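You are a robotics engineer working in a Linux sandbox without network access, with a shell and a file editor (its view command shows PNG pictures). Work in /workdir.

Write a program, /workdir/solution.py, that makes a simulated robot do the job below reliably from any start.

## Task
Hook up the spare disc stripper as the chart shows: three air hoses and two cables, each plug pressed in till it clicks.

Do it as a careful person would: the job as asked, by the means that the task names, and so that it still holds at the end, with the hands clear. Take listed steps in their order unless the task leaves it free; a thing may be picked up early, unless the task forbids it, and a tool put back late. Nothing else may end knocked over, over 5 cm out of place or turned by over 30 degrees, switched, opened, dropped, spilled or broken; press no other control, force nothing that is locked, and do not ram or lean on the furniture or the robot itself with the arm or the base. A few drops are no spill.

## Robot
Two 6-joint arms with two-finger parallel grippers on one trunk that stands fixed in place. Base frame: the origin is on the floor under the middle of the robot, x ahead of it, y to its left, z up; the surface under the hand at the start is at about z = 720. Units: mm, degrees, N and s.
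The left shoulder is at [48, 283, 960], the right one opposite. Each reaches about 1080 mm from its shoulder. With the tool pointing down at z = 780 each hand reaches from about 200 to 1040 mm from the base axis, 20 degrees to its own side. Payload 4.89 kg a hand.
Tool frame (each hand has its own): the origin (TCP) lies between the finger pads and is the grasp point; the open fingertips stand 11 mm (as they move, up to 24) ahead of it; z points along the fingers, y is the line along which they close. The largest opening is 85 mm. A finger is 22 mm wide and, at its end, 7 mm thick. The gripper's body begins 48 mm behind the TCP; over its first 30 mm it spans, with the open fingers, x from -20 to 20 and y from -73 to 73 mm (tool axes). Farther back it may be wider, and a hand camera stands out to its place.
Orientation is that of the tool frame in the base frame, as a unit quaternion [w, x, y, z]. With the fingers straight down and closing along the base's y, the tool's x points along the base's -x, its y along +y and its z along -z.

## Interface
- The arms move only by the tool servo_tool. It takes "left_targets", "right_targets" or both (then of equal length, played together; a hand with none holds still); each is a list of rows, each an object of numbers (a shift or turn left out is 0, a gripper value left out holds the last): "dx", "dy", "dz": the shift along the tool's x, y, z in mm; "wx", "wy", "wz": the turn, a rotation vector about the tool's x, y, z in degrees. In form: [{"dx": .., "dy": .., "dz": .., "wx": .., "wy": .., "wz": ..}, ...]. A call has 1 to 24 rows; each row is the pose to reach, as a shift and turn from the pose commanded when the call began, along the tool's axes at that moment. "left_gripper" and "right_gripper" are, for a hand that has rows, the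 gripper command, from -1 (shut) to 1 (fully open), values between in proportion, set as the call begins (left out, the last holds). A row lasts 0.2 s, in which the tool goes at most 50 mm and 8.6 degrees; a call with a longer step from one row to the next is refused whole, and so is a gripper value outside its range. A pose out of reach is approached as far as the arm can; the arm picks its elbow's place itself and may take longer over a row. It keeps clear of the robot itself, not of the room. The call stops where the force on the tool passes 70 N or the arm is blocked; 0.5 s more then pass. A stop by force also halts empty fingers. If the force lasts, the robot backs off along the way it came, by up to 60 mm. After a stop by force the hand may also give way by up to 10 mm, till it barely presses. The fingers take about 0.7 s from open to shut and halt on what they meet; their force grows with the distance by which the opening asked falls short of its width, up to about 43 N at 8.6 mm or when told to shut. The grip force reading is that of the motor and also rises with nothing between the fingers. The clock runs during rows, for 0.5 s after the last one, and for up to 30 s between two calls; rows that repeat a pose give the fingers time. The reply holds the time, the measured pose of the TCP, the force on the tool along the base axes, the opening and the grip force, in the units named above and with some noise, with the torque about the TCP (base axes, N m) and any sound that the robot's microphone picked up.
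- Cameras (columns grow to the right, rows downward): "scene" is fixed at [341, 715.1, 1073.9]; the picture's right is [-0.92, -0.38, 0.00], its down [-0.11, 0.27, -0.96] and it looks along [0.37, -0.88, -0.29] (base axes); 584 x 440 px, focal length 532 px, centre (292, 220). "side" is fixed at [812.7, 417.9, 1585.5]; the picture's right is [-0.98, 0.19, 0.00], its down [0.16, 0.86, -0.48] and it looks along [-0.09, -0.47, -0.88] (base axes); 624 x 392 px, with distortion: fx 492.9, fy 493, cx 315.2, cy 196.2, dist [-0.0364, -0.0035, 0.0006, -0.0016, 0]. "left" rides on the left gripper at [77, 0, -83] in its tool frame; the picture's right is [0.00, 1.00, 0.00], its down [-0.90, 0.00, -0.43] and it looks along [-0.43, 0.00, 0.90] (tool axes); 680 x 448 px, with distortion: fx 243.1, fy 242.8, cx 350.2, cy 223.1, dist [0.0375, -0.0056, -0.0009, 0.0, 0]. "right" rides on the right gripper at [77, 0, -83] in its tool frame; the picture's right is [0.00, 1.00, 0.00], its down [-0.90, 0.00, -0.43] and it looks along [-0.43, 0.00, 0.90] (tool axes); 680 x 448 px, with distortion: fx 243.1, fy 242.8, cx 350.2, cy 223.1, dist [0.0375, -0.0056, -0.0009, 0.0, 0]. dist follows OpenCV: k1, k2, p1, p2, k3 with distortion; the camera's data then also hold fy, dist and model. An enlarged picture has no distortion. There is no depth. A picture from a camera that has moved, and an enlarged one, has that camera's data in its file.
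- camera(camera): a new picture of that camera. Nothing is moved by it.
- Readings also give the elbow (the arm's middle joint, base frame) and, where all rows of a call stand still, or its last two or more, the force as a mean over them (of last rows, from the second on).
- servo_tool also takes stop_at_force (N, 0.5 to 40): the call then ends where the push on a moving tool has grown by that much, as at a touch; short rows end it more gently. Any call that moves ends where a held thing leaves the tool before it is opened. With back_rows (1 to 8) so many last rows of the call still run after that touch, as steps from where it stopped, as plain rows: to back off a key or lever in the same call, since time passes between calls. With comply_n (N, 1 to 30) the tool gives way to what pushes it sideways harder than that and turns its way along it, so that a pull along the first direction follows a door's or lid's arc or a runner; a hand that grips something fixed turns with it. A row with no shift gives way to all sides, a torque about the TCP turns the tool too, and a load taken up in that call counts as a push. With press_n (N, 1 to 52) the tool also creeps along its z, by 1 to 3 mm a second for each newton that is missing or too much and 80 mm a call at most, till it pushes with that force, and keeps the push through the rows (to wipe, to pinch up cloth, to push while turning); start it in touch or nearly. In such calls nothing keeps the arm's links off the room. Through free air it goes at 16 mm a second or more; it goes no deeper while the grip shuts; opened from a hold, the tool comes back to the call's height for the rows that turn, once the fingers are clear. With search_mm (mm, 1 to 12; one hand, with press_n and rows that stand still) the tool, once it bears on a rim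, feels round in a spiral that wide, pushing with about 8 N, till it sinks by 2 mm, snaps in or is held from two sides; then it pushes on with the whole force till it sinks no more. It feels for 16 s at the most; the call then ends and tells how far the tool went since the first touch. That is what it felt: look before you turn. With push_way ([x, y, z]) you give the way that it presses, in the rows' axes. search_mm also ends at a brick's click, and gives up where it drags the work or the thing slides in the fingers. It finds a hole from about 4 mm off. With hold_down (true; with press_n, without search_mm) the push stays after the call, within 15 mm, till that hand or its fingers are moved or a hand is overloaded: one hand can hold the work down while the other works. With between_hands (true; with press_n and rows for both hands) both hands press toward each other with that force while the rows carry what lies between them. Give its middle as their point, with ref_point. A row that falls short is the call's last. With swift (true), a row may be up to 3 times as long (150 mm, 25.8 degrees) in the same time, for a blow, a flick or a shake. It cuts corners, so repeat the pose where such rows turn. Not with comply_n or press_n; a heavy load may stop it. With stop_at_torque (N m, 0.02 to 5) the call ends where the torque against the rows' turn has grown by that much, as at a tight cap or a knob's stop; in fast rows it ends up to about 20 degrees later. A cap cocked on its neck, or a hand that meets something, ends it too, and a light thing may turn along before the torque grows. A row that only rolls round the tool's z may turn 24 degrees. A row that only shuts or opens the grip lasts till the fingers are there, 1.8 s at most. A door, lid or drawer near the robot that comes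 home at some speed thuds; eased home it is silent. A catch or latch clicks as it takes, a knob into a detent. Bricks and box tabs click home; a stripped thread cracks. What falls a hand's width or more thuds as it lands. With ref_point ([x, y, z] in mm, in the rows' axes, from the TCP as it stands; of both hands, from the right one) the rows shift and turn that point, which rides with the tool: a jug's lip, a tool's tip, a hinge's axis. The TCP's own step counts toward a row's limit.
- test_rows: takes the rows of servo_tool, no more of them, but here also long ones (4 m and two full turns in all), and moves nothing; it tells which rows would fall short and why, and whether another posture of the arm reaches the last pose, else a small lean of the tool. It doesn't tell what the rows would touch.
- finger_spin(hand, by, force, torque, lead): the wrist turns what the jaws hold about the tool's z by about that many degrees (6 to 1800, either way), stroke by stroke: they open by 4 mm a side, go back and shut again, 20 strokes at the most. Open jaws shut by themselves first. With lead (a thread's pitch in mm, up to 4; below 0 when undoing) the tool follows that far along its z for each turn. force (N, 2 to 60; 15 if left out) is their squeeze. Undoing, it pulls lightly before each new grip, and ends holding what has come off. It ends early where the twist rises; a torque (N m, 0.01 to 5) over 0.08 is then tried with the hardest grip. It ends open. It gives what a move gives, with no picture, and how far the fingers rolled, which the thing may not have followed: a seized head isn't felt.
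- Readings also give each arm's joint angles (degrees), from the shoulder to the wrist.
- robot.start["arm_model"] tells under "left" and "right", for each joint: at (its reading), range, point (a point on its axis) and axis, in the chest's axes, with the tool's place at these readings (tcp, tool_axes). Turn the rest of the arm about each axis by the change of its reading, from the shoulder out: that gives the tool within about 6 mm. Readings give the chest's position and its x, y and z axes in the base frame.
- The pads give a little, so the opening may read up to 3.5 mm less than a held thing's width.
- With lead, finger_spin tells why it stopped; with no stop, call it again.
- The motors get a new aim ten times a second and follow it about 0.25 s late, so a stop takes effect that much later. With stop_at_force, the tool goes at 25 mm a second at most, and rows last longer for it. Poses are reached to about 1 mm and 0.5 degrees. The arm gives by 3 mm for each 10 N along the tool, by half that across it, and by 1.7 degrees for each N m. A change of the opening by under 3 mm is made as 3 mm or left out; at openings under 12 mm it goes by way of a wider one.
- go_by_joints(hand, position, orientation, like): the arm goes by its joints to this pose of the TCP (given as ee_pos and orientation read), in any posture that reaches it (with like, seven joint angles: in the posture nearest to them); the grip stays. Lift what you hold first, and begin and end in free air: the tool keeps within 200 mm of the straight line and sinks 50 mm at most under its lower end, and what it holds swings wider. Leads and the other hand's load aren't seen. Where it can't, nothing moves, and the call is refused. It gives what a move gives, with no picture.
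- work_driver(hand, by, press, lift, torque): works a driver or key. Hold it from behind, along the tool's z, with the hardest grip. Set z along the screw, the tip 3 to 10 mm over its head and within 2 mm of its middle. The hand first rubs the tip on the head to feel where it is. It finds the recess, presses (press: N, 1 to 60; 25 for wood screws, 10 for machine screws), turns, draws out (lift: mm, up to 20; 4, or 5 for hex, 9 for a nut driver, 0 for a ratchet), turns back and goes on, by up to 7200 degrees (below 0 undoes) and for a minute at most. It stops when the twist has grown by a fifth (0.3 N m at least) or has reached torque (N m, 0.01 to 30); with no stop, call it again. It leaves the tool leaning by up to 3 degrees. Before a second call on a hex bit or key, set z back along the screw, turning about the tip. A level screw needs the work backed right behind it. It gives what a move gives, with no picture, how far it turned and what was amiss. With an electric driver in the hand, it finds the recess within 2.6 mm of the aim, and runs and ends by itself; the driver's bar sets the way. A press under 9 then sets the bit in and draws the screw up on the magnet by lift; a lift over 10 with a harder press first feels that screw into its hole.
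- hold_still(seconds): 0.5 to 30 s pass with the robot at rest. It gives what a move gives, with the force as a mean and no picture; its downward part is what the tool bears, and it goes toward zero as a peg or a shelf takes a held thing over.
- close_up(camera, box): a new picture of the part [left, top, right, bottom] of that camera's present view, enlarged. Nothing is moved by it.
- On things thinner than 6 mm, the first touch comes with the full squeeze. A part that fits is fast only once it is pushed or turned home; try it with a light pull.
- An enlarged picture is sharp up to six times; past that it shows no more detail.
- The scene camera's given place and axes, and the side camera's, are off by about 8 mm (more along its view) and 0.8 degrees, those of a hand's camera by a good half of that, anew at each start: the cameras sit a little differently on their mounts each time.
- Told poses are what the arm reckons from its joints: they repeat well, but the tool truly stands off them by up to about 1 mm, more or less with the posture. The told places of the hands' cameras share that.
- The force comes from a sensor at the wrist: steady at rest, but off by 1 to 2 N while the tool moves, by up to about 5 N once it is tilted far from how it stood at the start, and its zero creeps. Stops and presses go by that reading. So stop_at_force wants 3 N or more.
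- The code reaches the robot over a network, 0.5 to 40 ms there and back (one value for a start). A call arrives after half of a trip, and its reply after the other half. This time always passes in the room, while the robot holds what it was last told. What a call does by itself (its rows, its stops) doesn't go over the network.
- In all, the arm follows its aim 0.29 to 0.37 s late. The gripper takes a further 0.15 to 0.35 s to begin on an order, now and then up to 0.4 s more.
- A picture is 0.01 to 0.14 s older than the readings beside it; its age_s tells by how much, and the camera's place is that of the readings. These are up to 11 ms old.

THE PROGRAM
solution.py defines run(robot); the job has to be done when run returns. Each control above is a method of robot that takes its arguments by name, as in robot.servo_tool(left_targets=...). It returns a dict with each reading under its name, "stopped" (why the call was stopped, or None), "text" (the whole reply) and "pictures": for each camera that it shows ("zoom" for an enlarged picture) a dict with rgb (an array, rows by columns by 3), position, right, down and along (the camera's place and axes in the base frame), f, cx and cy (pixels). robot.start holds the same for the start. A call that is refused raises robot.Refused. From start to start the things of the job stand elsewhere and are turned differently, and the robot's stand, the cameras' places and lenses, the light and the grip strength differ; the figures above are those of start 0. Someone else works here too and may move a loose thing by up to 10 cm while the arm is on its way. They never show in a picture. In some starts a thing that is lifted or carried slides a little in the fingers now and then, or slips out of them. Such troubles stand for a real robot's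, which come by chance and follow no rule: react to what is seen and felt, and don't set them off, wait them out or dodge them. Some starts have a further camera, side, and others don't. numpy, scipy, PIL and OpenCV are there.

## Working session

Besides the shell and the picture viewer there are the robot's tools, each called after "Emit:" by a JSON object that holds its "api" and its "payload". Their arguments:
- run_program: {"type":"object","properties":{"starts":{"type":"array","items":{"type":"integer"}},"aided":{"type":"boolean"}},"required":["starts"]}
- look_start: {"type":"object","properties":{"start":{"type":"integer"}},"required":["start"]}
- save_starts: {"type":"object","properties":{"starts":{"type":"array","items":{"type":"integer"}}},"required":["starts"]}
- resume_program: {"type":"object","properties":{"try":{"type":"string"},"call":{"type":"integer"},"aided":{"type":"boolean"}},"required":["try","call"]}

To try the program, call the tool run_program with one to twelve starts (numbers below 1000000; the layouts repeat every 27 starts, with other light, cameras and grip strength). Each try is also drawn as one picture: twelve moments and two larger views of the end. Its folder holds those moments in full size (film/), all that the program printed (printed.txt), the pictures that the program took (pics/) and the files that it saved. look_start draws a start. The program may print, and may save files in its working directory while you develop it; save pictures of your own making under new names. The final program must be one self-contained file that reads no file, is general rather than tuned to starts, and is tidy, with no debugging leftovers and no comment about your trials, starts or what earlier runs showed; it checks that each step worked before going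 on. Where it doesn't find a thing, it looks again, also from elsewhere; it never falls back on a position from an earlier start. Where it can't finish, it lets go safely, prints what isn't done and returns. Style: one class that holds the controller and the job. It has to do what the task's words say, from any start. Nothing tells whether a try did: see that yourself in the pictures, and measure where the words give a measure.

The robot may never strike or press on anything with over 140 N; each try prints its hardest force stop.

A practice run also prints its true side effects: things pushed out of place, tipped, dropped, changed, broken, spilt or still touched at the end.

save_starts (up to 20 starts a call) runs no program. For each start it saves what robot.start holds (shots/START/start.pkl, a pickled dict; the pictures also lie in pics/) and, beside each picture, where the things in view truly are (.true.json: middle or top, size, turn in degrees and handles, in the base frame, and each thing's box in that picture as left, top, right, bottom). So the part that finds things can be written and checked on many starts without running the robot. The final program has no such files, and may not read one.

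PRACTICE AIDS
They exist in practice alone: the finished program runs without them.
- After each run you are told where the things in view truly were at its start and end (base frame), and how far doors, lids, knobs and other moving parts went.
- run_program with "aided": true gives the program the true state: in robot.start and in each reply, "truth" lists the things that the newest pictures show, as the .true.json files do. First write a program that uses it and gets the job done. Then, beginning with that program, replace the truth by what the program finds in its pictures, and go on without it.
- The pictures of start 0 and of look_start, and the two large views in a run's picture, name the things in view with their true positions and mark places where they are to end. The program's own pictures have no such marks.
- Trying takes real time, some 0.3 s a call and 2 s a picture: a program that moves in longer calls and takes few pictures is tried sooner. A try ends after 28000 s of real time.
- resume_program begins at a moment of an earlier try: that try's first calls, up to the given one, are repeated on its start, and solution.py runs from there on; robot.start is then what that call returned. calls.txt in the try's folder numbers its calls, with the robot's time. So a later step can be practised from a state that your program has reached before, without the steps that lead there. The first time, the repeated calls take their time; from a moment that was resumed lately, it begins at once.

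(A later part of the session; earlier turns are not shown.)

```bash
cd /workdir && sleep 2; sed -n 421,756p solution.py; grep -n "open(\|pickle\|truth\|print(" solution.py
```

```text
    beside = read(own, (-16, -9, -2), (-11, 11)).mean(1)
    collar = read(view.maps["grey"], (4, 7), (-2, 2)).mean(1)
    lead = read(own, (-31, -34)).mean(1)
    boot = darkness((-24.5,))
    if colour == "grey":
        boot *= 1 - 0.5 * darkness((-24.5,), (-8, 8))
        pin = darkness((12, 16, 19), (-2, 2)) * (1 - 0.6 * darkness((13, 18), (-9, 9)) - 0.4 * darkness((5, 27)))
        return body * (0.15 + 0.27 * (1 - beside) + 0.33 * pin + 0.18 * boot + 0.05 * collar + 0.05 * lead)
    pin = darkness((12, 16, 19)) if colour in CABLES else read(view.maps["grey"], (12, 16, 19)).mean(1)
    return body * (0.3 + 0.25 * (1 - beside) + 0.15 * pin + 0.1 * boot + 0.12 * collar + 0.08 * lead)


def sphere_directions(count):
    height = 1 - 2 * (np.arange(count) + 0.5) / count
    return heading(137.508 * np.arange(count)) * np.sqrt(1 - height ** 2)[:, None] + height[:, None] * UP


def best_likeness(views, colour, centres, axes, spread=3.0):
    """The plug that fits the pictures best, starting from these guesses."""
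    random = np.random.default_rng(0)
    for stage in range(9):
        scores = np.mean([plug_likeness(view, colour, centres, axes) for view in views], 0)
        lowest = centres[:, 2] + np.minimum(-19 * axes[:, 2], 9 * axes[:, 2]) - BODY_RADIUS - BENCH_Z
        scores -= 0.03 * np.maximum(-lowest - 1, 0) + 0.0015 * abs(lowest) + 0.03 * abs(axes[:, 2])
        top = np.argsort(-scores)[:12]
        best = Record(colour=colour, centre=centres[top[0]], axis=axes[top[0]], likeness=scores[top[0]])
        parents = np.resize(top, 180)
        noise = random.normal(size=(2, 180, 3)) * 0.8 ** stage
        noise[:, :len(top)] = 0
        axes, centres = unit(axes[parents] + 0.15 * noise[1]), centres[parents] + spread * noise[0]
    return best


def plug_guesses(views, colour, plate, allowed, lookalikes):
    """Likely plugs of one colour in wide pictures, the likeliest first; lookalikes are local boxes to pass over."""
    floor = plate_to_base(plate, level_grid([60, ROW_MIDDLE, BODY_RADIUS], 332, 620, 4))
    space = floor[:, :, None] + np.arange(0, 80, 6.0)[:, None] * UP
    pixels = [project(view, space) for view in views]
    seen = [sample(field_beside(view, plate, lookalikes), p) for view, p in zip(views, pixels)]

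    def bodies(view):
        own = view.maps[colour]
        return cv2.GaussianBlur(cv2.morphologyEx(own, cv2.MORPH_TOPHAT, np.ones((25, 25))), (0, 0), 3)

    def pins(view):
        light = cv2.GaussianBlur(view.light, (0, 0), 1.2)
        return 1 - light / (cv2.morphologyEx(light, cv2.MORPH_CLOSE, np.ones((15, 15))) + 8)

    guesses, directions = [], sphere_directions(260)
    for feature, station, count in [(bodies, BODY_MIDDLE, 25)] + [(pins, 15.5, 60)] * (colour in CABLES):
        votes = sum(s * sample(feature(view), p) for view, p, s in zip(views, pixels, seen))
        votes = votes / (sum(seen) + 0.3) - 0.002 * (space[..., 2] - BENCH_Z)
        peaks = (votes == ndimage.maximum_filter(votes, 5)) & (votes > 0.15)
        anchors = space[peaks][np.argsort(-votes[peaks])]
        for anchor in anchors[allowed(anchors)][:count]:
            clear = [view for view in views if in_sight(view, anchor) and not behind_block(view, anchor, plate)]
            if clear:
                guess = best_likeness(clear, colour, anchor - station * directions, directions)
                guess.likeness -= 0.1 / len(clear)
                guesses.append(guess)
    return sorted(guesses, key=lambda guess: -guess.likeness)


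def base_to_plate(plate, points):
    return (np.asarray(points) - plate[:3]) @ turn([0, 0, plate[3]])


def box_distance(local, boxes):
    """Distance of local points from the nearest of these boxes; below zero inside one."""
    nearest = np.full(local.shape[:-1], np.inf)
    for x0, x1, y0, y1, top in boxes:
        x, y = np.maximum(x0 - local[..., 0], local[..., 0] - x1), np.maximum(y0 - local[..., 1], local[..., 1] - y1)
        nearest = np.minimum(nearest, np.maximum(np.maximum(x, y), local[..., 2] - top))
    return nearest


def seated_box(name):
    x, y, top = SOCKETS[name]
    return x - 8, x + 8, y - 8, y + 8, top + 36


def behind_block(view, point, plate):
    ray = point + np.arange(6, 120, 3.0)[:, None] * unit(view.origin - point)
    return box_distance(base_to_plate(plate, ray), BLOCKS).min() < 0


def plug_profile(colour):
    pin = 4.33 if colour in CABLES else 3.45
    return np.array(PLUG_PROFILE + [(9.01, pin), (PIN_TIP - 1.5, pin), (PIN_TIP, pin - 1.5)]).T


def plug_outline(view, plug):
    """Points on the plug's visible edges, and the direction across the edge at each."""
    stations, radii = plug_profile(plug.colour)
    side = unit(np.cross(plug.axis, plug.centre - view.origin))
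    front = np.cross(plug.axis, side)
    distance = (view.origin - plug.centre) @ front
    points, tangents = [], []
    for station in (-25.5, -23.5, -20.5, -18, -15, -12, -9, -6, -3, -0.5, 3, 7, 11, 14, 17, 19.5):
        radius, next_radius = np.interp([station, station + 0.1], stations, radii)
        for sign in (-1, 1):
            points.append(station * plug.axis + radius * unit(sign * side + radius / distance * front))
            tangents.append(0.1 * plug.axis + (next_radius - radius) * sign * side)
    eye = (view.origin - plug.centre) @ plug.axis
    rims = [(-27, 2.9 if eye > -27 else 2.0, (-25, 25)), (-22, 5.0 if eye > -22 else 3.9, (-35, -12, 12, 35)),
            (-18.9, 7.8, (-55, -20, 20, 55)), (1, 7.7, np.linspace(-60, 60, 9)), (9, 7.5, np.linspace(-56, 56, 7)),
            (PIN_TIP, radii[-1], np.array([-35, 0, 35]) + 180 * (eye > PIN_TIP))]
    for station, radius, angles in rims:
        for cos, sin, _ in heading(np.array(angles, float)):
            points.append(station * plug.axis + radius * (cos * front + sin * side))
            tangents.append(cos * side - sin * front)
    points = np.array(points)
    rays = unit(view.origin - plug.centre - points)
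    passed = points[:, None] + np.arange(1, 40.0)[:, None] * rays[:, None]
    depth = (np.interp(passed @ plug.axis, stations, radii, 0, 0)
             - np.linalg.norm(np.cross(passed, plug.axis), axis=-1))
    visible = (depth.max(1) < 0.35) & in_sight(view, plug.centre + points)
    return plug.centre + points[visible], unit(np.cross(tangents, rays))[visible]


def edge_strengths(view, points, normals, offsets, blur):
    """Contrast across the edge at these offsets from each point, in brightness and in hue."""
    logs = sample(view.logs, project(view, points[:, None] + offsets[:, None] * normals[:, None]))
    width = blur / (offsets[1] - offsets[0])
    slopes = ndimage.gaussian_filter1d(logs, width, axis=1, order=1, mode="nearest") * 2.5 * width
    light = slopes.mean(2, keepdims=True)
    return np.sqrt(light[..., 0] ** 2 + 4 * ((slopes - light) ** 2).sum(2))


def fit_plug(view, guess):
    """Fit a plug's outline to an enlarged picture; its support is the share of the outline that is seen."""
    plug = Record(colour=guess.colour, centre=guess.centre, axis=guess.axis, eye=view.origin, support=0.0)
    random = np.random.default_rng(0)
    for reach, blur in ((4.5, 0.5), (2.0, 0.3), (1.0, 0.18), (1.0, 0.18)):
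        points, normals = plug_outline(view, plug)
        if len(points) < 20:
            return plug
        offsets = np.linspace(-reach, reach, 61)
        swings = np.linalg.svd(plug.axis[None])[2][1:]
        rows = np.c_[normals, np.cross(points - plug.centre, normals) @ swings.T]
        strengths = edge_strengths(view, points, normals, offsets, blur)
        if reach > 1:
            shares = strengths / (strengths + 0.4 * strengths.max(1, keepdims=True) + 0.1)
            scale = reach * np.array([0.4, 0.4, 0.4, 0.025, 0.025])
            elite = np.zeros((1, 5))
            for stage in range(10):
                tries = np.r_[elite, np.resize(elite, (400, 5)) + random.normal(size=(400, 5)) * scale * 0.75 ** stage]
                index = np.clip(np.rint((tries @ rows.T / reach + 1) * 30), 0, 60).astype(int)
                scores = shares[np.arange(len(rows)), index].mean(1) - 0.001 * ((tries / scale) ** 2).sum(1)
                elite = tries[np.argsort(-scores)[:20]]
            change = elite[0]
        else:
            peak = (strengths * np.exp(-(offsets / 1.2) ** 2)).argmax(1)
            misses, contrast = offsets[peak], strengths[np.arange(len(rows)), peak]
            change = np.zeros(5)
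            for tolerance in (0.5, 0.3, 0.2, 0.15, 0.15):
                weights = ramp(contrast, 0.03, 0.4) / (1 + ((misses - rows @ change) / tolerance) ** 2) / 0.1
                change = np.linalg.lstsq(np.r_[rows * weights[:, None], np.diag([0.25, 0.25, 0.25, 6, 6])],
                                         np.r_[misses * weights, np.zeros(5)], rcond=None)[0]
            plug.support = np.mean((abs(misses - rows @ change) < 0.3) & (contrast > 0.12))
        plug.centre = plug.centre + change[:3]
        plug.axis = turn(np.degrees(change[3:] @ swings)) @ plug.axis
    return plug


def measure_plug(view, guess):
    """The plug that an enlarged picture shows near a guess, or None."""
    sight = unit(guess.centre - view.origin)
    starts = [guess]
    for sign in (1, -1):
        centres = guess.centre + np.linspace(-20, 20, 10)[:, None] * guess.axis
        start = best_likeness([view], guess.colour, centres, np.tile(sign * guess.axis, (10, 1)), spread=2.0)
        start.centre = start.centre + sight * ((guess.centre - start.centre) @ sight)
        starts.append(start)
    plug = max((fit_plug(view, start) for start in starts), key=lambda fit: fit.support)
    plug = fit_plug(view, plug)
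    plug.likeness = plug_likeness(view, plug.colour, plug.centre[None], plug.axis[None])[0]
    return plug if plug.support > 0.45 and plug.likeness > 0.5 and plug.support + plug.likeness > 1.2 else None


def measure_held(view, pose, colour, held):
    """A held plug's pose in the tool frame, which may have changed from the given one, or None."""
    position, axes = pose
    pivot = position + axes @ (held.centre + GRIP_STATION * held.axis)
    fits = []
    for swing, slide in itertools.product((0, -8, 8, -18, 18, -32, 32), (0, -5, 5)):
        axis = axes @ turn([0, swing, 0]) @ held.axis
        fits.append(fit_plug(view, Record(colour=colour, centre=pivot + (slide - GRIP_STATION) * axis, axis=axis)))
    scores = np.array([fit.support - 0.02 * np.linalg.norm(np.cross(fit.centre - pivot, fit.axis))
                       - abs(fit.axis @ axes[:, 1]) for fit in fits])
    if scores.max() < 0.42:
        return None
    weights = np.maximum(scores - scores.max() + 0.08, 0)
    centre, axis = np.average([(fit.centre - position, fit.axis) for fit in fits], 0, weights) @ axes
    return Record(centre=centre, axis=unit(axis * [1, 0.5, 1]), alone=foreign_share(view, fits[scores.argmax()]) < 0.05)


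def foreign_share(view, plug):
    """How much of a gripped plug's body and of the gaps beside it shows the colour of another lead."""
    side = unit(np.cross(plug.axis, plug.centre - view.origin))
    pixels = project(view, [plug.centre + s * plug.axis + t * side for s in range(-18, 0, 2) for t in range(-10, 11)])
    return sum(np.mean(sample(view.maps[colour], pixels) > 0.8) for colour in set(CHART) - {plug.colour, "grey"})


def measure_standing(view, colour, socket):
    """How far a plug stands out of its socket beyond being home, or None if none is seen there."""
    view.open = blank_out(view, view.open, [socket + box_corners((-8, 8, -8, 8, -20, -4))])
    fits = [fit_plug(view, Record(colour=colour, centre=socket + (SEATED_HEIGHT + gap) * UP, axis=-UP))
            for gap in (0, 0.5, 3, 7)]
    fit = max(fits, key=lambda fit: fit.support - angle_between(fit.axis, -UP) / 100)
    body = sample(view.maps[colour], project(view, fit.centre - np.outer(np.arange(1, 21), fit.axis))).mean()
    if fit.support < 0.6 or body < 0.3 or angle_between(fit.axis, -UP) > 20:
        return None
    return np.linalg.lstsq(np.c_[UP, fit.centre - fit.eye], fit.centre - socket, rcond=None)[0][0] - SEATED_HEIGHT


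def fuse(fits):
    """One plug from its fits in several pictures, each of which is sure only across its line of sight."""
    centres, axes = [], []
    for fit in fits:
        distance = np.linalg.norm(fit.centre - fit.eye)
        sight = (fit.centre - fit.eye) / distance
        along, across = (np.outer(v, v) for v in (sight, unit(np.cross(sight, fit.axis))))
        centres.append(((np.eye(3) - along) / (distance / 300) ** 2 + along / (distance / 160) ** 4, fit.centre))
        axes.append((across / 0.025 ** 2 + (np.eye(3) - across) / (distance / 4500) ** 2, fit.axis))

    def mean(terms):
        spread = np.linalg.inv(sum(weight for weight, _ in terms))
        return spread @ sum(weight @ value for weight, value in terms), spread[2]

    (centre, centre_spread), (axis, axis_spread) = mean(centres), mean(axes)
    height = centre[2] - BENCH_Z - BODY_RADIUS
    lies_flat = max(height, 0) ** 2 / centre_spread[2] + axis[2] ** 2 / axis_spread[2] < 6
    if lies_flat or height < 0:
        centre = centre - height * centre_spread / centre_spread[2]
    if lies_flat:
        axis = axis - axis[2] * axis_spread / axis_spread[2]
    return Record(colour=fits[0].colour, centre=centre, axis=unit(axis), fits=fits)


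def trace_lead(views, plug, length, plate, solid):
    """Points 8 mm apart along the lead that leaves a plug, and how plainly each shows in the wide pictures."""
    steel = [PLATE] + BLOCKS if plug.colour == "grey" else []
    ridges = []
    for view in views:
        field = cv2.erode(field_beside(view, plate, steel), np.ones((5, 5)))
        ridge = cv2.morphologyEx(view.maps[plug.colour], cv2.MORPH_TOPHAT, np.ones((13, 13)))
        ridges.append(np.dstack([field * np.sqrt(cv2.GaussianBlur(ridge, (0, 0), 0.8)), view.open]))

    def plainness(points):
        values, seen = np.array([sample(ridge, project(view, points)) for view, ridge in zip(views, ridges)]).T
        return (0.3 * np.sort(values)[:, -2] + 0.7 * values.sum(1) / (seen.sum(1) + 0.5)
                - 0.0015 * abs(points[:, 2] - BENCH_Z))

    random = np.random.default_rng(0)
    paths, scores = (plug.centre - np.outer([19, 27], plug.axis))[None], np.zeros(1)
    for _ in range(int(length / 8)):
        parents = np.resize(np.arange(len(paths)), 20000)
        before = unit(paths[:, -1] - paths[:, -2])[parents]
        after = unit(before + random.choice([0.2, 0.45], (len(before), 1)) * random.normal(size=before.shape))
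        points, bends = paths[parents, -1] + 8 * after, np.linalg.norm(after - before, axis=1)
        fresh = np.linalg.norm(paths[parents, :-1] - points[:, None], axis=2).min(1) > 12
        scores = (scores[parents] + fresh * plainness(points) - bends * np.minimum(1.5 * bends, 0.7)
                  - (solid(points) | (bends > 0.8)))
        order = np.argsort(-scores)
        cells = np.rint(np.c_[points / 5, 2 * after][order]) @ random.random(6)
        kept = order[np.sort(np.unique(cells, return_index=True)[1])[:2000]]
        paths, scores = np.concatenate([paths[parents[kept]], points[kept, None]], 1), scores[kept]
    return paths[0, 1:], plainness(paths[0, 1:])


# ---------------------------------------------------------------- the hand's shape

def hand_boxes(opening):
    """The hand as boxes (x from, x to, y from, y to, z from, z to) in the tool frame, pads first."""
    half = opening / 2
    tip = np.sqrt(57 ** 2 - (half - 6) ** 2) - 33
    finger = [(11, half, half + 7, tip - 38, tip), (8, half + 7, half + 13, tip - 38, tip - 6),
              (14, half, half + 16, tip - 55, tip - 38), (14, half + 16, half + 30, tip - 58, tip - 43),
              (17, half / 2 + 4, half / 2 + 48, -56, tip - 58), (19, 0, 60 + half / 4, -82, -56)]
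    boxes = [(-x, x, sign * y0, sign * y1, z0, z1) for x, y0, y1, z0, z1 in finger for sign in (-1, 1)]
    return boxes + [(-16, 16, -25, 25, -100, -48), (-34, 34, -36, 36, -150, -100),
                    (-56, -30, -14, 14, -122, -81), (62, 97, -13, 13, -117, -84)]


def open_field(view, pose, opening):
    """The part of a hand camera's picture that its own fingers leave free."""
    field = np.zeros(view.rgb.shape[:2], np.float32)
    field[2:-2, 2:-2] = 1
    return blank_out(view, field, [pose[0] + box_corners(box) @ pose[1].T for box in hand_boxes(opening)[:-3]])


@functools.lru_cache(None)
def hand_points(opening):
    """Points spread over the hand's surface, in the tool frame."""
    points = []
    for box in hand_boxes(opening):
        ends = np.reshape(box, (3, 2))
        pitch = 6 if ends[2, 1] > 0 else 12
        grid = np.array(list(itertools.product(*(np.linspace(a, b, int(abs(b - a) / pitch) + 2) for a, b in ends))))
        points.append(grid[(grid[..., None] == ends).any((1, 2))])
    return np.concatenate(points)


def pad_contact(held):
    """The stations of a held plug's axis that lie between the pads."""
    stations = np.arange(-70, 70, 0.25)
    x, _, z = (held.centre + stations[:, None] * held.axis).T
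    return stations[(abs(x) < PAD_HALF_WIDTH) & (z < PAD_TIP) & (z > PAD_TIP - 38)]


@functools.lru_cache(None)
def hold(lean, depth, camera_side=1):
    """A plug's pose in the tool frame: lean is its angle to the fingers, depth how far they reach past its axis."""
    cos, sin, _ = heading(lean)
    axis, to_wrist = np.array([camera_side * sin, 0, cos]), np.array([camera_side * cos, 0, -sin])
    held = Record(centre=(depth - PAD_HALF_WIDTH * abs(cos) - PAD_TIP * sin) * to_wrist, axis=axis)
    held.centre = held.centre + (pad_contact(held).mean() - GRIP_STATION) * axis
    return held


def plug_frame(axis, toward):
    toward = unit(toward - (toward @ axis) * axis)
    return np.array([axis, toward, np.cross(axis, toward)]).T


def tool_pose(held, centre, axis, to_wrist):
    """The tool pose that puts a held plug at this centre and axis, with the wrist on the given side of it."""
    axes = plug_frame(axis, to_wrist) @ plug_frame(held.axis, -UP).T
    return centre - axes @ held.centre, axes


# ---------------------------------------------------------------- the robot and its job

def cheapest(grasps):
    return min(grasps, key=lambda grasp: grasp.cost, default=None)
1462:            print("Not done: the stripper's sockets were not found, so nothing is plugged in.")
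1479:        print("Not done: no plug is seen home in " + ", ".join(missing) if missing else "All ten plugs are home.")
```

```bash
cd /workdir && cp solution.py final_072.py && cp -r src src_072 && md5sum solution.py && for s in 117143 1716 771114 4838 185437 684565 190769 146853 772000 147440 256090 277625; do ls -d runs/*_start$s shots/$s 2>/dev/null; done; echo checked
```

```text
a4b5687db00e8fc44618de6d399d610f  solution.py
checked
```

Emit:
{"api": "run_program", "payload": {"starts": [117143,1716,771114,4838,185437,684565,190769,146853,772000,147440,256090,277625]}}

```text
start 117143: the program ran to its end; ended at 969 s after 528 calls; force stops 0; side effects: none; picture: runs/072_start117143/film.png
truly, at the start (base frame, mm): blue hose middle [585.0, 60.0, 723.0]; blue hose plug middle [573.0, 229.0, 728.0], turned 3.0 degrees; blue hose plug middle [595.0, -110.0, 728.0], turned -176.0 degrees; red hose middle [814.0, -99.0, 723.0]; red hose plug middle [780.0, 84.0, 728.0], turned 17.0 degrees; red hose plug middle [827.0, -283.0, 728.0], turned -176.0 degrees; green hose middle [822.0, 59.0, 723.0]; green hose plug middle [788.0, 241.0, 728.0], turned -169.0 degrees; green hose plug middle [854.0, -123.0, 728.0], turned -165.0 degrees; grey cable middle [882.0, -85.0, 723.0]; grey cable plug middle [883.0, 110.0, 728.0], turned -178.0 degrees; grey cable plug middle [881.0, -280.0, 728.0], turned -176.0 degrees; yellow cable middle [927.0, 92.0, 723.0]; yellow cable plug middle [946.0, 246.0, 728.0], turned 175.0 degrees; yellow cable plug middle [909.0, -62.0, 728.0], turned -16.0 degrees
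truly, at the end (base frame, mm): blue hose middle [727.0, 218.0, 770.0]; blue hose plug middle [698.0, 174.0, 763.0], turned 4.0 degrees; blue hose plug middle [676.0, 250.0, 757.0], turned 162.0 degrees; red hose middle [691.0, 66.0, 786.0]; red hose plug middle [698.0, -32.0, 765.0], turned -14.0 degrees; red hose plug middle [698.0, 132.0, 763.0], turned 15.0 degrees; green hose middle [739.0, -4.0, 784.0]; green hose plug middle [698.0, 90.0, 763.0], turned -12.0 degrees; green hose plug middle [698.0, -78.0, 765.0], turned 166.0 degrees; grey cable middle [717.0, -56.0, 855.0]; grey cable plug middle [698.0, 46.0, 763.0], turned 15.0 degrees; grey cable plug middle [698.0, -152.0, 761.0], turned -176.0 degrees; yellow cable middle [715.0, -228.0, 860.0]; yellow cable plug middle [698.0, -198.0, 761.0], turned 2.0 degrees; yellow cable plug middle [698.0, -265.0, 790.0], turned 179.0 degrees
All ten plugs are home.

start 1716: the program ran to its end; ended at 647 s after 389 calls; force stops 0; side effects: none; picture: runs/072_start1716/film.png
truly, at the start (base frame, mm): blue hose middle [569.0, 37.0, 723.0]; blue hose plug middle [563.0, 207.0, 728.0], turned 1.0 degrees; blue hose plug middle [574.0, -133.0, 728.0], turned -178.0 degrees; red hose middle [825.0, -82.0, 723.0]; red hose plug middle [851.0, 101.0, 728.0], turned -16.0 degrees; red hose plug middle [798.0, -264.0, 728.0], turned 172.0 degrees; green hose middle [847.0, 39.0, 723.0]; green hose plug middle [850.0, 224.0, 728.0], turned 180.0 degrees; green hose plug middle [844.0, -146.0, 728.0], turned -179.0 degrees; grey cable middle [864.0, -80.0, 723.0]; grey cable plug middle [891.0, 113.0, 728.0], turned 174.0 degrees; grey cable plug middle [837.0, -273.0, 728.0], turned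 176.0 degrees; yellow cable middle [931.0, -66.0, 723.0]; yellow cable plug middle [929.0, 89.0, 728.0], turned -177.0 degrees; yellow cable plug middle [933.0, -221.0, 728.0], turned -8.0 degrees
truly, at the end (base frame, mm): blue hose middle [734.0, 216.0, 787.0]; blue hose plug middle [698.0, 174.0, 763.0], turned 13.0 degrees; blue hose plug middle [676.0, 250.0, 757.0], turned 164.0 degrees; red hose middle [739.0, 36.0, 784.0]; red hose plug middle [698.0, 132.0, 763.0], turned -32.0 degrees; red hose plug middle [698.0, -32.0, 765.0], turned 166.0 degrees; green hose middle [747.0, -5.0, 798.0]; green hose plug middle [698.0, 90.0, 763.0], turned 15.0 degrees; green hose plug middle [698.0, -78.0, 765.0], turned 164.0 degrees; grey cable middle [717.0, -57.0, 855.0]; grey cable plug middle [698.0, 46.0, 763.0], turned 16.0 degrees; grey cable plug middle [698.0, -152.0, 761.0], turned -175.0 degrees; yellow cable middle [718.0, -233.0, 858.0]; yellow cable plug middle [698.0, -198.0, 761.0], turned -5.0 degrees; yellow cable plug middle [698.0, -265.0, 790.0], turned -166.0 degrees
All ten plugs are home.

start 771114: the program ran to its end; ended at 640 s after 396 calls; force stops 0; side effects: none; picture: runs/072_start771114/film.png
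truly, at the start (base frame, mm): blue hose middle [567.0, -44.0, 723.0]; blue hose plug middle [576.0, 126.0, 728.0], turned -3.0 degrees; blue hose plug middle [557.0, -213.0, 728.0], turned 177.0 degrees; red hose middle [798.0, -19.0, 724.0]; red hose plug middle [806.0, 165.0, 728.0], turned 175.0 degrees; red hose plug middle [796.0, -203.0, 728.0], turned -2.0 degrees; green hose middle [828.0, 50.0, 723.0]; green hose plug middle [843.0, 232.0, 728.0], turned 176.0 degrees; green hose plug middle [777.0, -119.0, 728.0], turned -18.0 degrees; grey cable middle [875.0, 24.0, 723.0]; grey cable plug middle [885.0, 219.0, 728.0], turned 179.0 degrees; grey cable plug middle [865.0, -171.0, 728.0], turned -178.0 degrees; yellow cable middle [930.0, 8.0, 723.0]; yellow cable plug middle [931.0, 163.0, 728.0], turned -178.0 degrees; yellow cable plug middle [930.0, -147.0, 728.0], turned -9.0 degrees
truly, at the end (base frame, mm): blue hose middle [666.0, 193.0, 772.0]; blue hose plug middle [698.0, 174.0, 763.0], turned 1.0 degrees; blue hose plug middle [676.0, 250.0, 757.0], turned 165.0 degrees; red hose middle [745.0, 40.0, 790.0]; red hose plug middle [698.0, 132.0, 763.0], turned -46.0 degrees; red hose plug middle [698.0, -32.0, 765.0], turned -165.0 degrees; green hose middle [746.0, -3.0, 802.0]; green hose plug middle [698.0, 90.0, 763.0], turned 14.0 degrees; green hose plug middle [698.0, -78.0, 765.0], turned 168.0 degrees; grey cable middle [718.0, -57.0, 855.0]; grey cable plug middle [698.0, 46.0, 763.0], turned 16.0 degrees; grey cable plug middle [698.0, -152.0, 761.0], turned 180.0 degrees; yellow cable middle [714.0, -230.0, 860.0]; yellow cable plug middle [698.0, -198.0, 761.0], turned -69.0 degrees; yellow cable plug middle [698.0, -265.0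, 790.0], turned 180.0 degrees
All ten plugs are home.

start 4838: the program ran to its end; ended at 650 s after 394 calls; force stops 0; side effects: none; picture: runs/072_start4838/film.png
truly, at the start (base frame, mm): blue hose middle [566.0, 41.0, 723.0]; blue hose plug middle [551.0, 211.0, 728.0], turned 5.0 degrees; blue hose plug middle [581.0, -128.0, 728.0], turned -175.0 degrees; red hose middle [805.0, -4.0, 724.0]; red hose plug middle [809.0, 175.0, 728.0], turned 172.0 degrees; red hose plug middle [809.0, -186.0, 728.0], turned -4.0 degrees; green hose middle [801.0, 73.0, 724.0]; green hose plug middle [801.0, 247.0, 728.0], turned -13.0 degrees; green hose plug middle [782.0, -92.0, 728.0], turned 161.0 degrees; grey cable middle [917.0, -71.0, 723.0]; grey cable plug middle [868.0, 118.0, 728.0], turned -164.0 degrees; grey cable plug middle [964.0, -260.0, 728.0], turned -161.0 degrees; yellow cable middle [903.0, 116.0, 723.0]; yellow cable plug middle [891.0, 271.0, 728.0], turned -173.0 degrees; yellow cable plug middle [916.0, -38.0, 728.0], turned -5.0 degrees
truly, at the end (base frame, mm): blue hose middle [666.0, 191.0, 772.0]; blue hose plug middle [698.0, 174.0, 763.0], turned 2.0 degrees; blue hose plug middle [676.0, 250.0, 757.0], turned 165.0 degrees; red hose middle [734.0, 65.0, 770.0]; red hose plug middle [698.0, 132.0, 763.0], turned -47.0 degrees; red hose plug middle [698.0, -32.0, 765.0], turned -164.0 degrees; green hose middle [736.0, 3.0, 786.0]; green hose plug middle [698.0, -78.0, 765.0], turned 105.0 degrees; green hose plug middle [698.0, 90.0, 763.0], turned -43.0 degrees; grey cable middle [718.0, -59.0, 854.0]; grey cable plug middle [698.0, 46.0, 763.0], turned 16.0 degrees; grey cable plug middle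 [698.0, -152.0, 761.0], turned 178.0 degrees; yellow cable middle [712.0, -231.0, 860.0]; yellow cable plug middle [698.0, -265.0, 790.0], turned -2.0 degrees; yellow cable plug middle [698.0, -198.0, 761.0], turned 130.0 degrees
All ten plugs are home.

start 185437: the program ran to its end; ended at 717 s after 410 calls; force stops 0; side effects: none; picture: runs/072_start185437/film.png
truly, at the start (base frame, mm): blue hose middle [575.0, -48.0, 723.0]; blue hose plug middle [581.0, 122.0, 728.0], turned -2.0 degrees; blue hose plug middle [569.0, -218.0, 728.0], turned 178.0 degrees; red hose middle [779.0, -172.0, 732.0]; red hose plug middle [678.0, -30.0, 762.0], turned 54.0 degrees; red hose plug middle [797.0, -348.0, 728.0], turned 178.0 degrees; green hose middle [783.0, 22.0, 723.0]; green hose plug middle [788.0, 207.0, 728.0], turned -179.0 degrees; green hose plug middle [818.0, -159.0, 728.0], turned 24.0 degrees; grey cable middle [852.0, -203.0, 723.0]; grey cable plug middle [865.0, -8.0, 728.0], turned 178.0 degrees; grey cable plug middle [838.0, -398.0, 728.0], turned -179.0 degrees; yellow cable middle [922.0, -124.0, 723.0]; yellow cable plug middle [930.0, 31.0, 728.0], turned 179.0 degrees; yellow cable plug middle [913.0, -279.0, 728.0], turned -12.0 degrees
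truly, at the end (base frame, mm): blue hose middle [714.0, 93.0, 776.0]; blue hose plug middle [698.0, 74.0, 763.0], turned 3.0 degrees; blue hose plug middle [676.0, 150.0, 757.0], turned 105.0 degrees; red hose middle [737.0, -60.0, 774.0]; red hose plug middle [698.0, 32.0, 763.0], turned -14.0 degrees; red hose plug middle [698.0, -132.0, 765.0], turned -165.0 degrees; green hose middle [717.0, -75.0, 785.0]; green hose plug middle [698.0, -178.0, 765.0], turned 15.0 degrees; green hose plug middle [698.0, -10.0, 763.0], turned 107.0 degrees; grey cable middle [717.0, -157.0, 855.0]; grey cable plug middle [698.0, -54.0, 763.0], turned 15.0 degrees; grey cable plug middle [698.0, -252.0, 761.0], turned -179.0 degrees; yellow cable middle [712.0, -303.0, 841.0]; yellow cable plug middle [698.0, -298.0, 761.0], turned 75.0 degrees; yellow cable plug middle [698.0, -365.0, 791.0], turned -179.0 degrees
All ten plugs are home.

start 684565: the program ran to its end; ended at 950 s after 531 calls; force stops 0; side effects: none; picture: runs/072_start684565/film.png
truly, at the start (base frame, mm): blue hose middle [598.0, 3.0, 723.0]; blue hose plug middle [592.0, 173.0, 728.0], turned 2.0 degrees; blue hose plug middle [604.0, -167.0, 728.0], turned -178.0 degrees; red hose middle [815.0, -96.0, 723.0]; red hose plug middle [796.0, 87.0, 728.0], turned -174.0 degrees; red hose plug middle [834.0, -280.0, 728.0], turned -173.0 degrees; green hose middle [842.0, 89.0, 723.0]; green hose plug middle [869.0, 270.0, 728.0], turned -12.0 degrees; green hose plug middle [782.0, -80.0, 728.0], turned 160.0 degrees; grey cable middle [846.0, 9.0, 724.0]; grey cable plug middle [807.0, 199.0, 728.0], turned -170.0 degrees; grey cable plug middle [862.0, -181.0, 728.0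], turned -8.0 degrees; yellow cable middle [929.0, -58.0, 723.0]; yellow cable plug middle [941.0, 97.0, 728.0], turned 178.0 degrees; yellow cable plug middle [918.0, -213.0, 728.0], turned -13.0 degrees
truly, at the end (base frame, mm): blue hose middle [666.0, 192.0, 773.0]; blue hose plug middle [698.0, 174.0, 763.0], turned 5.0 degrees; blue hose plug middle [676.0, 250.0, 757.0], turned 165.0 degrees; red hose middle [734.0, 68.0, 769.0]; red hose plug middle [698.0, 132.0, 763.0], turned -30.0 degrees; red hose plug middle [698.0, -32.0, 765.0], turned 176.0 degrees; green hose middle [729.0, 32.0, 800.0]; green hose plug middle [698.0, -78.0, 765.0], turned -5.0 degrees; green hose plug middle [698.0, 90.0, 763.0], turned -105.0 degrees; grey cable middle [739.0, -36.0, 823.0]; grey cable plug middle [698.0, -152.0, 761.0], turned 104.0 degrees; grey cable plug middle [698.0, 46.0, 763.0], turned -153.0 degrees; yellow cable middle [713.0, -229.0, 860.0]; yellow cable plug middle [698.0, -198.0, 761.0], turned -77.0 degrees; yellow cable plug middle [698.0, -265.0, 790.0], turned -174.0 degrees
All ten plugs are home.

start 190769: the program ran to its end; ended at 618 s after 367 calls; force stops 0; side effects: none; picture: runs/072_start190769/film.png
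truly, at the start (base frame, mm): blue hose middle [584.0, 38.0, 723.0]; blue hose plug middle [578.0, 208.0, 728.0], turned 2.0 degrees; blue hose plug middle [591.0, -132.0, 728.0], turned -178.0 degrees; red hose middle [781.0, 8.0, 723.0]; red hose plug middle [780.0, 194.0, 728.0], turned -178.0 degrees; red hose plug middle [779.0, -177.0, 728.0], turned 0.0 degrees; green hose middle [876.0, 23.0, 723.0]; green hose plug middle [847.0, 202.0, 728.0], turned -176.0 degrees; green hose plug middle [961.0, -140.0, 728.0], turned 37.0 degrees; grey cable middle [857.0, -43.0, 726.0]; grey cable plug middle [884.0, 150.0, 728.0], turned 175.0 degrees; grey cable plug middle [839.0, -238.0, 728.0], turned -4.0 degrees; yellow cable middle [916.0, 105.0, 723.0]; yellow cable plug middle [902.0, 259.0, 728.0], turned -172.0 degrees; yellow cable plug middle [931.0, -50.0, 728.0], turned -8.0 degrees
truly, at the end (base frame, mm): blue hose middle [667.0, 191.0, 773.0]; blue hose plug middle [698.0, 174.0, 763.0], turned 7.0 degrees; blue hose plug middle [676.0, 250.0, 757.0], turned -177.0 degrees; red hose middle [741.0, 39.0, 784.0]; red hose plug middle [698.0, 132.0, 763.0], turned -44.0 degrees; red hose plug middle [698.0, -32.0, 765.0], turned -172.0 degrees; green hose middle [749.0, -5.0, 801.0]; green hose plug middle [698.0, 90.0, 763.0], turned -16.0 degrees; green hose plug middle [698.0, -78.0, 765.0], turned -164.0 degrees; grey cable middle [742.0, -47.0, 823.0]; grey cable plug middle [698.0, 46.0, 763.0], turned -29.0 degrees; grey cable plug middle [698.0, -152.0, 761.0], turned -121.0 degrees; yellow cable middle [715.0, -230.0, 860.0]; yellow cable plug middle [698.0, -198.0, 761.0], turned -24.0 degrees; yellow cable plug middle [698.0, -265.0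, 790.0], turned 179.0 degrees
All ten plugs are home.

start 146853: the program ran to its end; ended at 624 s after 394 calls; force stops 0; side effects: none; picture: runs/072_start146853/film.png
truly, at the start (base frame, mm): blue hose middle [590.0, 83.0, 723.0]; blue hose plug middle [598.0, 253.0, 728.0], turned -3.0 degrees; blue hose plug middle [580.0, -87.0, 728.0], turned 177.0 degrees; red hose middle [821.0, -77.0, 723.0]; red hose plug middle [800.0, 107.0, 728.0], turned 5.0 degrees; red hose plug middle [839.0, -260.0, 728.0], turned -175.0 degrees; green hose middle [881.0, 7.0, 727.0]; green hose plug middle [896.0, 172.0, 728.0], turned 164.0 degrees; green hose plug middle [968.0, -23.0, 728.0], turned 137.0 degrees; grey cable middle [827.0, -146.0, 728.0]; grey cable plug middle [880.0, 42.0, 728.0], turned 163.0 degrees; grey cable plug middle [800.0, -339.0, 728.0], turned -6.0 degrees; yellow cable middle [927.0, -6.0, 723.0]; yellow cable plug middle [944.0, 148.0, 728.0], turned 176.0 degrees; yellow cable plug middle [909.0, -160.0, 728.0], turned -166.0 degrees
truly, at the end (base frame, mm): blue hose middle [725.0, 152.0, 784.0]; blue hose plug middle [676.0, 200.0, 757.0], turned -45.0 degrees; blue hose plug middle [698.0, 124.0, 763.0], turned 177.0 degrees; red hose middle [746.0, -15.0, 786.0]; red hose plug middle [698.0, 82.0, 763.0], turned 2.0 degrees; red hose plug middle [698.0, -82.0, 765.0], turned 165.0 degrees; green hose middle [739.0, -62.0, 796.0]; green hose plug middle [698.0, 40.0, 763.0], turned 77.0 degrees; green hose plug middle [698.0, -128.0, 765.0], turned -45.0 degrees; grey cable middle [744.0, -100.0, 796.0]; grey cable plug middle [698.0, -4.0, 763.0], turned -73.0 degrees; grey cable plug middle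 [698.0, -202.0, 761.0], turned -91.0 degrees; yellow cable middle [679.0, -253.0, 809.0]; yellow cable plug middle [698.0, -315.0, 790.0], turned -14.0 degrees; yellow cable plug middle [698.0, -248.0, 761.0], turned -117.0 degrees
All ten plugs are home.

start 772000: the program ran to its end; ended at 905 s after 594 calls; force stops 0; side effects: sr blue a on the floor; sr blue b on the floor; picture: runs/072_start772000/film.png
truly, at the start (base frame, mm): blue hose middle [597.0, -113.0, 723.0]; blue hose plug middle [602.0, 57.0, 728.0], turned -1.0 degrees; blue hose plug middle [598.0, -284.0, 728.0], turned -177.0 degrees; red hose middle [807.0, -143.0, 723.0]; red hose plug middle [804.0, 42.0, 728.0], turned -177.0 degrees; red hose plug middle [813.0, -328.0, 728.0], turned 1.0 degrees; green hose middle [824.0, 76.0, 725.0]; green hose plug middle [818.0, 249.0, 728.0], turned 8.0 degrees; green hose plug middle [736.0, 8.0, 750.0], turned 44.0 degrees; grey cable middle [899.0, -21.0, 732.0]; grey cable plug middle [883.0, 171.0, 728.0], turned -163.0 degrees; grey cable plug middle [863.0, -210.0, 728.0], turned -23.0 degrees; yellow cable middle [906.0, -98.0, 723.0]; yellow cable plug middle [908.0, 57.0, 728.0], turned -7.0 degrees; yellow cable plug middle [904.0, -253.0, 728.0], turned -37.0 degrees
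truly, at the end (base frame, mm): blue hose middle [389.0, 82.0, 12.0]; blue hose plug middle [235.0, 34.0, 8.0], turned 81.0 degrees; blue hose plug middle [456.0, 205.0, 8.0], turned 23.0 degrees; red hose middle [732.0, 4.0, 769.0]; red hose plug middle [698.0, 82.0, 763.0], turned -42.0 degrees; red hose plug middle [698.0, -82.0, 765.0], turned -163.0 degrees; green hose middle [700.0, -24.0, 782.0]; green hose plug middle [698.0, -128.0, 765.0], turned 15.0 degrees; green hose plug middle [698.0, 40.0, 763.0], turned 106.0 degrees; grey cable middle [711.0, -101.0, 857.0]; grey cable plug middle [698.0, -4.0, 763.0], turned -135.0 degrees; grey cable plug middle [698.0, -202.0, 761.0], turned -53.0 degrees; yellow cable middle [713.0, -280.0, 861.0]; yellow cable plug middle [698.0, -248.0, 761.0], turned -58.0 degrees; yellow cable plug middle [698.0, -315.0, 790.0], turned 167.0 degrees
Not done: no plug is seen home in AIR, P

start 147440: the program ran to its end; ended at 963 s after 522 calls; force stops 0; side effects: none; picture: runs/072_start147440/film.png
truly, at the start (base frame, mm): blue hose middle [575.0, -106.0, 723.0]; blue hose plug middle [589.0, 64.0, 728.0], turned -5.0 degrees; blue hose plug middle [561.0, -275.0, 728.0], turned 175.0 degrees; red hose middle [813.0, -168.0, 723.0]; red hose plug middle [813.0, 17.0, 728.0], turned -180.0 degrees; red hose plug middle [813.0, -353.0, 728.0], turned -1.0 degrees; green hose middle [782.0, 34.0, 723.0]; green hose plug middle [787.0, 219.0, 728.0], turned 179.0 degrees; green hose plug middle [777.0, -150.0, 728.0], turned 179.0 degrees; grey cable middle [938.0, -162.0, 723.0]; grey cable plug middle [966.0, 26.0, 728.0], turned -21.0 degrees; grey cable plug middle [960.0,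 -355.0, 728.0], turned -166.0 degrees; yellow cable middle [873.0, -39.0, 723.0]; yellow cable plug middle [880.0, 116.0, 728.0], turned 180.0 degrees; yellow cable plug middle [865.0, -194.0, 728.0], turned -178.0 degrees
truly, at the end (base frame, mm): blue hose middle [728.0, 121.0, 767.0]; blue hose plug middle [698.0, 74.0, 763.0], turned 12.0 degrees; blue hose plug middle [676.0, 150.0, 757.0], turned 163.0 degrees; red hose middle [736.0, -66.0, 779.0]; red hose plug middle [698.0, 32.0, 763.0], turned -62.0 degrees; red hose plug middle [698.0, -132.0, 765.0], turned -178.0 degrees; green hose middle [725.0, -99.0, 798.0]; green hose plug middle [698.0, -10.0, 763.0], turned -14.0 degrees; green hose plug middle [698.0, -178.0, 765.0], turned 138.0 degrees; grey cable middle [699.0, -168.0, 853.0]; grey cable plug middle [698.0, -54.0, 763.0], turned 15.0 degrees; grey cable plug middle [698.0, -252.0, 761.0], turned 177.0 degrees; yellow cable middle [710.0, -328.0, 861.0]; yellow cable plug middle [698.0, -365.0, 791.0], turned -4.0 degrees; yellow cable plug middle [698.0, -298.0, 761.0], turned -179.0 degrees
All ten plugs are home.

start 256090: the program ran to its end; ended at 619 s after 351 calls; force stops 0; side effects: none; picture: runs/072_start256090/film.png
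truly, at the start (base frame, mm): blue hose middle [580.0, -67.0, 723.0]; blue hose plug middle [579.0, 103.0, 728.0], turned 0.0 degrees; blue hose plug middle [581.0, -237.0, 728.0], turned -179.0 degrees; red hose middle [789.0, -6.0, 723.0]; red hose plug middle [791.0, 179.0, 728.0], turned 180.0 degrees; red hose plug middle [787.0, -191.0, 728.0], turned -2.0 degrees; green hose middle [829.0, 123.0, 723.0]; green hose plug middle [822.0, 308.0, 728.0], turned -177.0 degrees; green hose plug middle [835.0, -61.0, 728.0], turned -177.0 degrees; grey cable middle [852.0, -21.0, 723.0]; grey cable plug middle [863.0, 174.0, 728.0], turned 178.0 degrees; grey cable plug middle [839.0, -215.0, 728.0], turned -179.0 degrees; yellow cable middle [918.0, 29.0, 723.0]; yellow cable plug middle [908.0, 184.0, 728.0], turned -174.0 degrees; yellow cable plug middle [928.0, -125.0, 728.0], turned -5.0 degrees
truly, at the end (base frame, mm): blue hose middle [733.0, 215.0, 785.0]; blue hose plug middle [698.0, 174.0, 763.0], turned 3.0 degrees; blue hose plug middle [676.0, 250.0, 757.0], turned 164.0 degrees; red hose middle [718.0, 57.0, 795.0]; red hose plug middle [698.0, 132.0, 763.0], turned -1.0 degrees; red hose plug middle [698.0, -32.0, 765.0], turned 135.0 degrees; green hose middle [738.0, -1.0, 786.0]; green hose plug middle [698.0, 90.0, 763.0], turned -1.0 degrees; green hose plug middle [698.0, -78.0, 765.0], turned 166.0 degrees; grey cable middle [716.0, -61.0, 855.0]; grey cable plug middle [698.0, 46.0, 763.0], turned 3.0 degrees; grey cable plug middle [698.0, -152.0, 761.0], turned -165.0 degrees; yellow cable middle [720.0, -230.0, 856.0]; yellow cable plug middle [698.0, -198.0, 761.0], turned -83.0 degrees; yellow cable plug middle [698.0, -265.0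, 790.0], turned -169.0 degrees
All ten plugs are home.

start 277625: the program ran to its end; ended at 596 s after 349 calls; force stops 0; side effects: none; picture: runs/072_start277625/film.png
truly, at the start (base frame, mm): blue hose middle [563.0, -29.0, 723.0]; blue hose plug middle [585.0, 139.0, 728.0], turned -8.0 degrees; blue hose plug middle [541.0, -198.0, 728.0], turned 173.0 degrees; red hose middle [780.0, -127.0, 723.0]; red hose plug middle [787.0, 58.0, 728.0], turned 178.0 degrees; red hose plug middle [773.0, -312.0, 728.0], turned -3.0 degrees; green hose middle [841.0, 25.0, 723.0]; green hose plug middle [827.0, 209.0, 728.0], turned -175.0 degrees; green hose plug middle [855.0, -160.0, 728.0], turned -175.0 degrees; grey cable middle [898.0, -190.0, 723.0]; grey cable plug middle [883.0, 5.0, 728.0], turned -174.0 degrees; grey cable plug middle [913.0, -384.0, 728.0], turned -170.0 degrees; yellow cable middle [912.0, -58.0, 723.0]; yellow cable plug middle [887.0, 95.0, 728.0], turned -169.0 degrees; yellow cable plug middle [937.0, -211.0, 728.0], turned 0.0 degrees
truly, at the end (base frame, mm): blue hose middle [732.0, 115.0, 781.0]; blue hose plug middle [698.0, 74.0, 763.0], turned 3.0 degrees; blue hose plug middle [676.0, 150.0, 757.0], turned 169.0 degrees; red hose middle [744.0, -59.0, 787.0]; red hose plug middle [698.0, 32.0, 763.0], turned -30.0 degrees; red hose plug middle [698.0, -132.0, 765.0], turned -169.0 degrees; green hose middle [747.0, -96.0, 788.0]; green hose plug middle [698.0, -10.0, 763.0], turned 14.0 degrees; green hose plug middle [698.0, -178.0, 765.0], turned 170.0 degrees; grey cable middle [718.0, -157.0, 855.0]; grey cable plug middle [698.0, -54.0, 763.0], turned 16.0 degrees; grey cable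 plug middle [698.0, -252.0, 761.0], turned 179.0 degrees; yellow cable middle [676.0, -304.0, 812.0]; yellow cable plug middle [698.0, -365.0, 790.0], turned 9.0 degrees; yellow cable plug middle [698.0, -298.0, 761.0], turned -95.0 degrees
All ten plugs are home.
```

```bash
cd /workdir && ls && md5sum solution.py final_072.py && ls runs | tail -15 && ls runs/072_start772000 && cat runs/072_start772000/printed.txt && wc -l runs/072_start772000/calls.txt
```

```text
ba0.py
base0.py
build.sh
chk.py
collect1.py
crop.py
cross.py
data.py
dev.cfg
e1.py
e30.py
e31.py
e40.py
e41.py
e42.py
e43.py
ed.py
exp1.py
exp2.py
fin.py
final_029.py
final_072.py
geo.py
h2.sh
hic.py
ins.py
kin.py
lay.py
lg.sh
lib.py
loop.txt
mk.py
mm.py
mont.py
pics
resume.cfg
runs
shots
solution.py
sp.py
src
src_014
src_016
src_017
src_027
src_029
src_039
src_049
src_050
src_067
src_072
start0
story.py
surveys.py
t1.py
t10.py
t11.py
t12.py
t13.py
t13b.py
t14.py
t15.py
t16.py
t17.py
t18.py
t19.py
t2.py
t20.py
t21.py
t22.py
t23.py
t24.py
t25.py
t26.py
t27.py
t28.py
t29.py
t3.py
t30.py
t31.py
t32.py
t4.py
t5.py
t6.py
t7.py
t8.py
t9.py
tmp
tugs.py
tw.py
tx.py
vis0.py
a4b5687db00e8fc44618de6d399d610f  solution.py
a4b5687db00e8fc44618de6d399d610f  final_072.py
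069_start296166
070_start296166
071_start296166
072_start117143
072_start146853
072_start147440
072_start1716
072_start185437
072_start190769
072_start256090
072_start277625
072_start4838
072_start684565
072_start771114
072_start772000
calls.txt
film
film.png
pics
printed.txt
solution.py
Not done: no plug is seen home in AIR, P
594 runs/072_start772000/calls.txt
```

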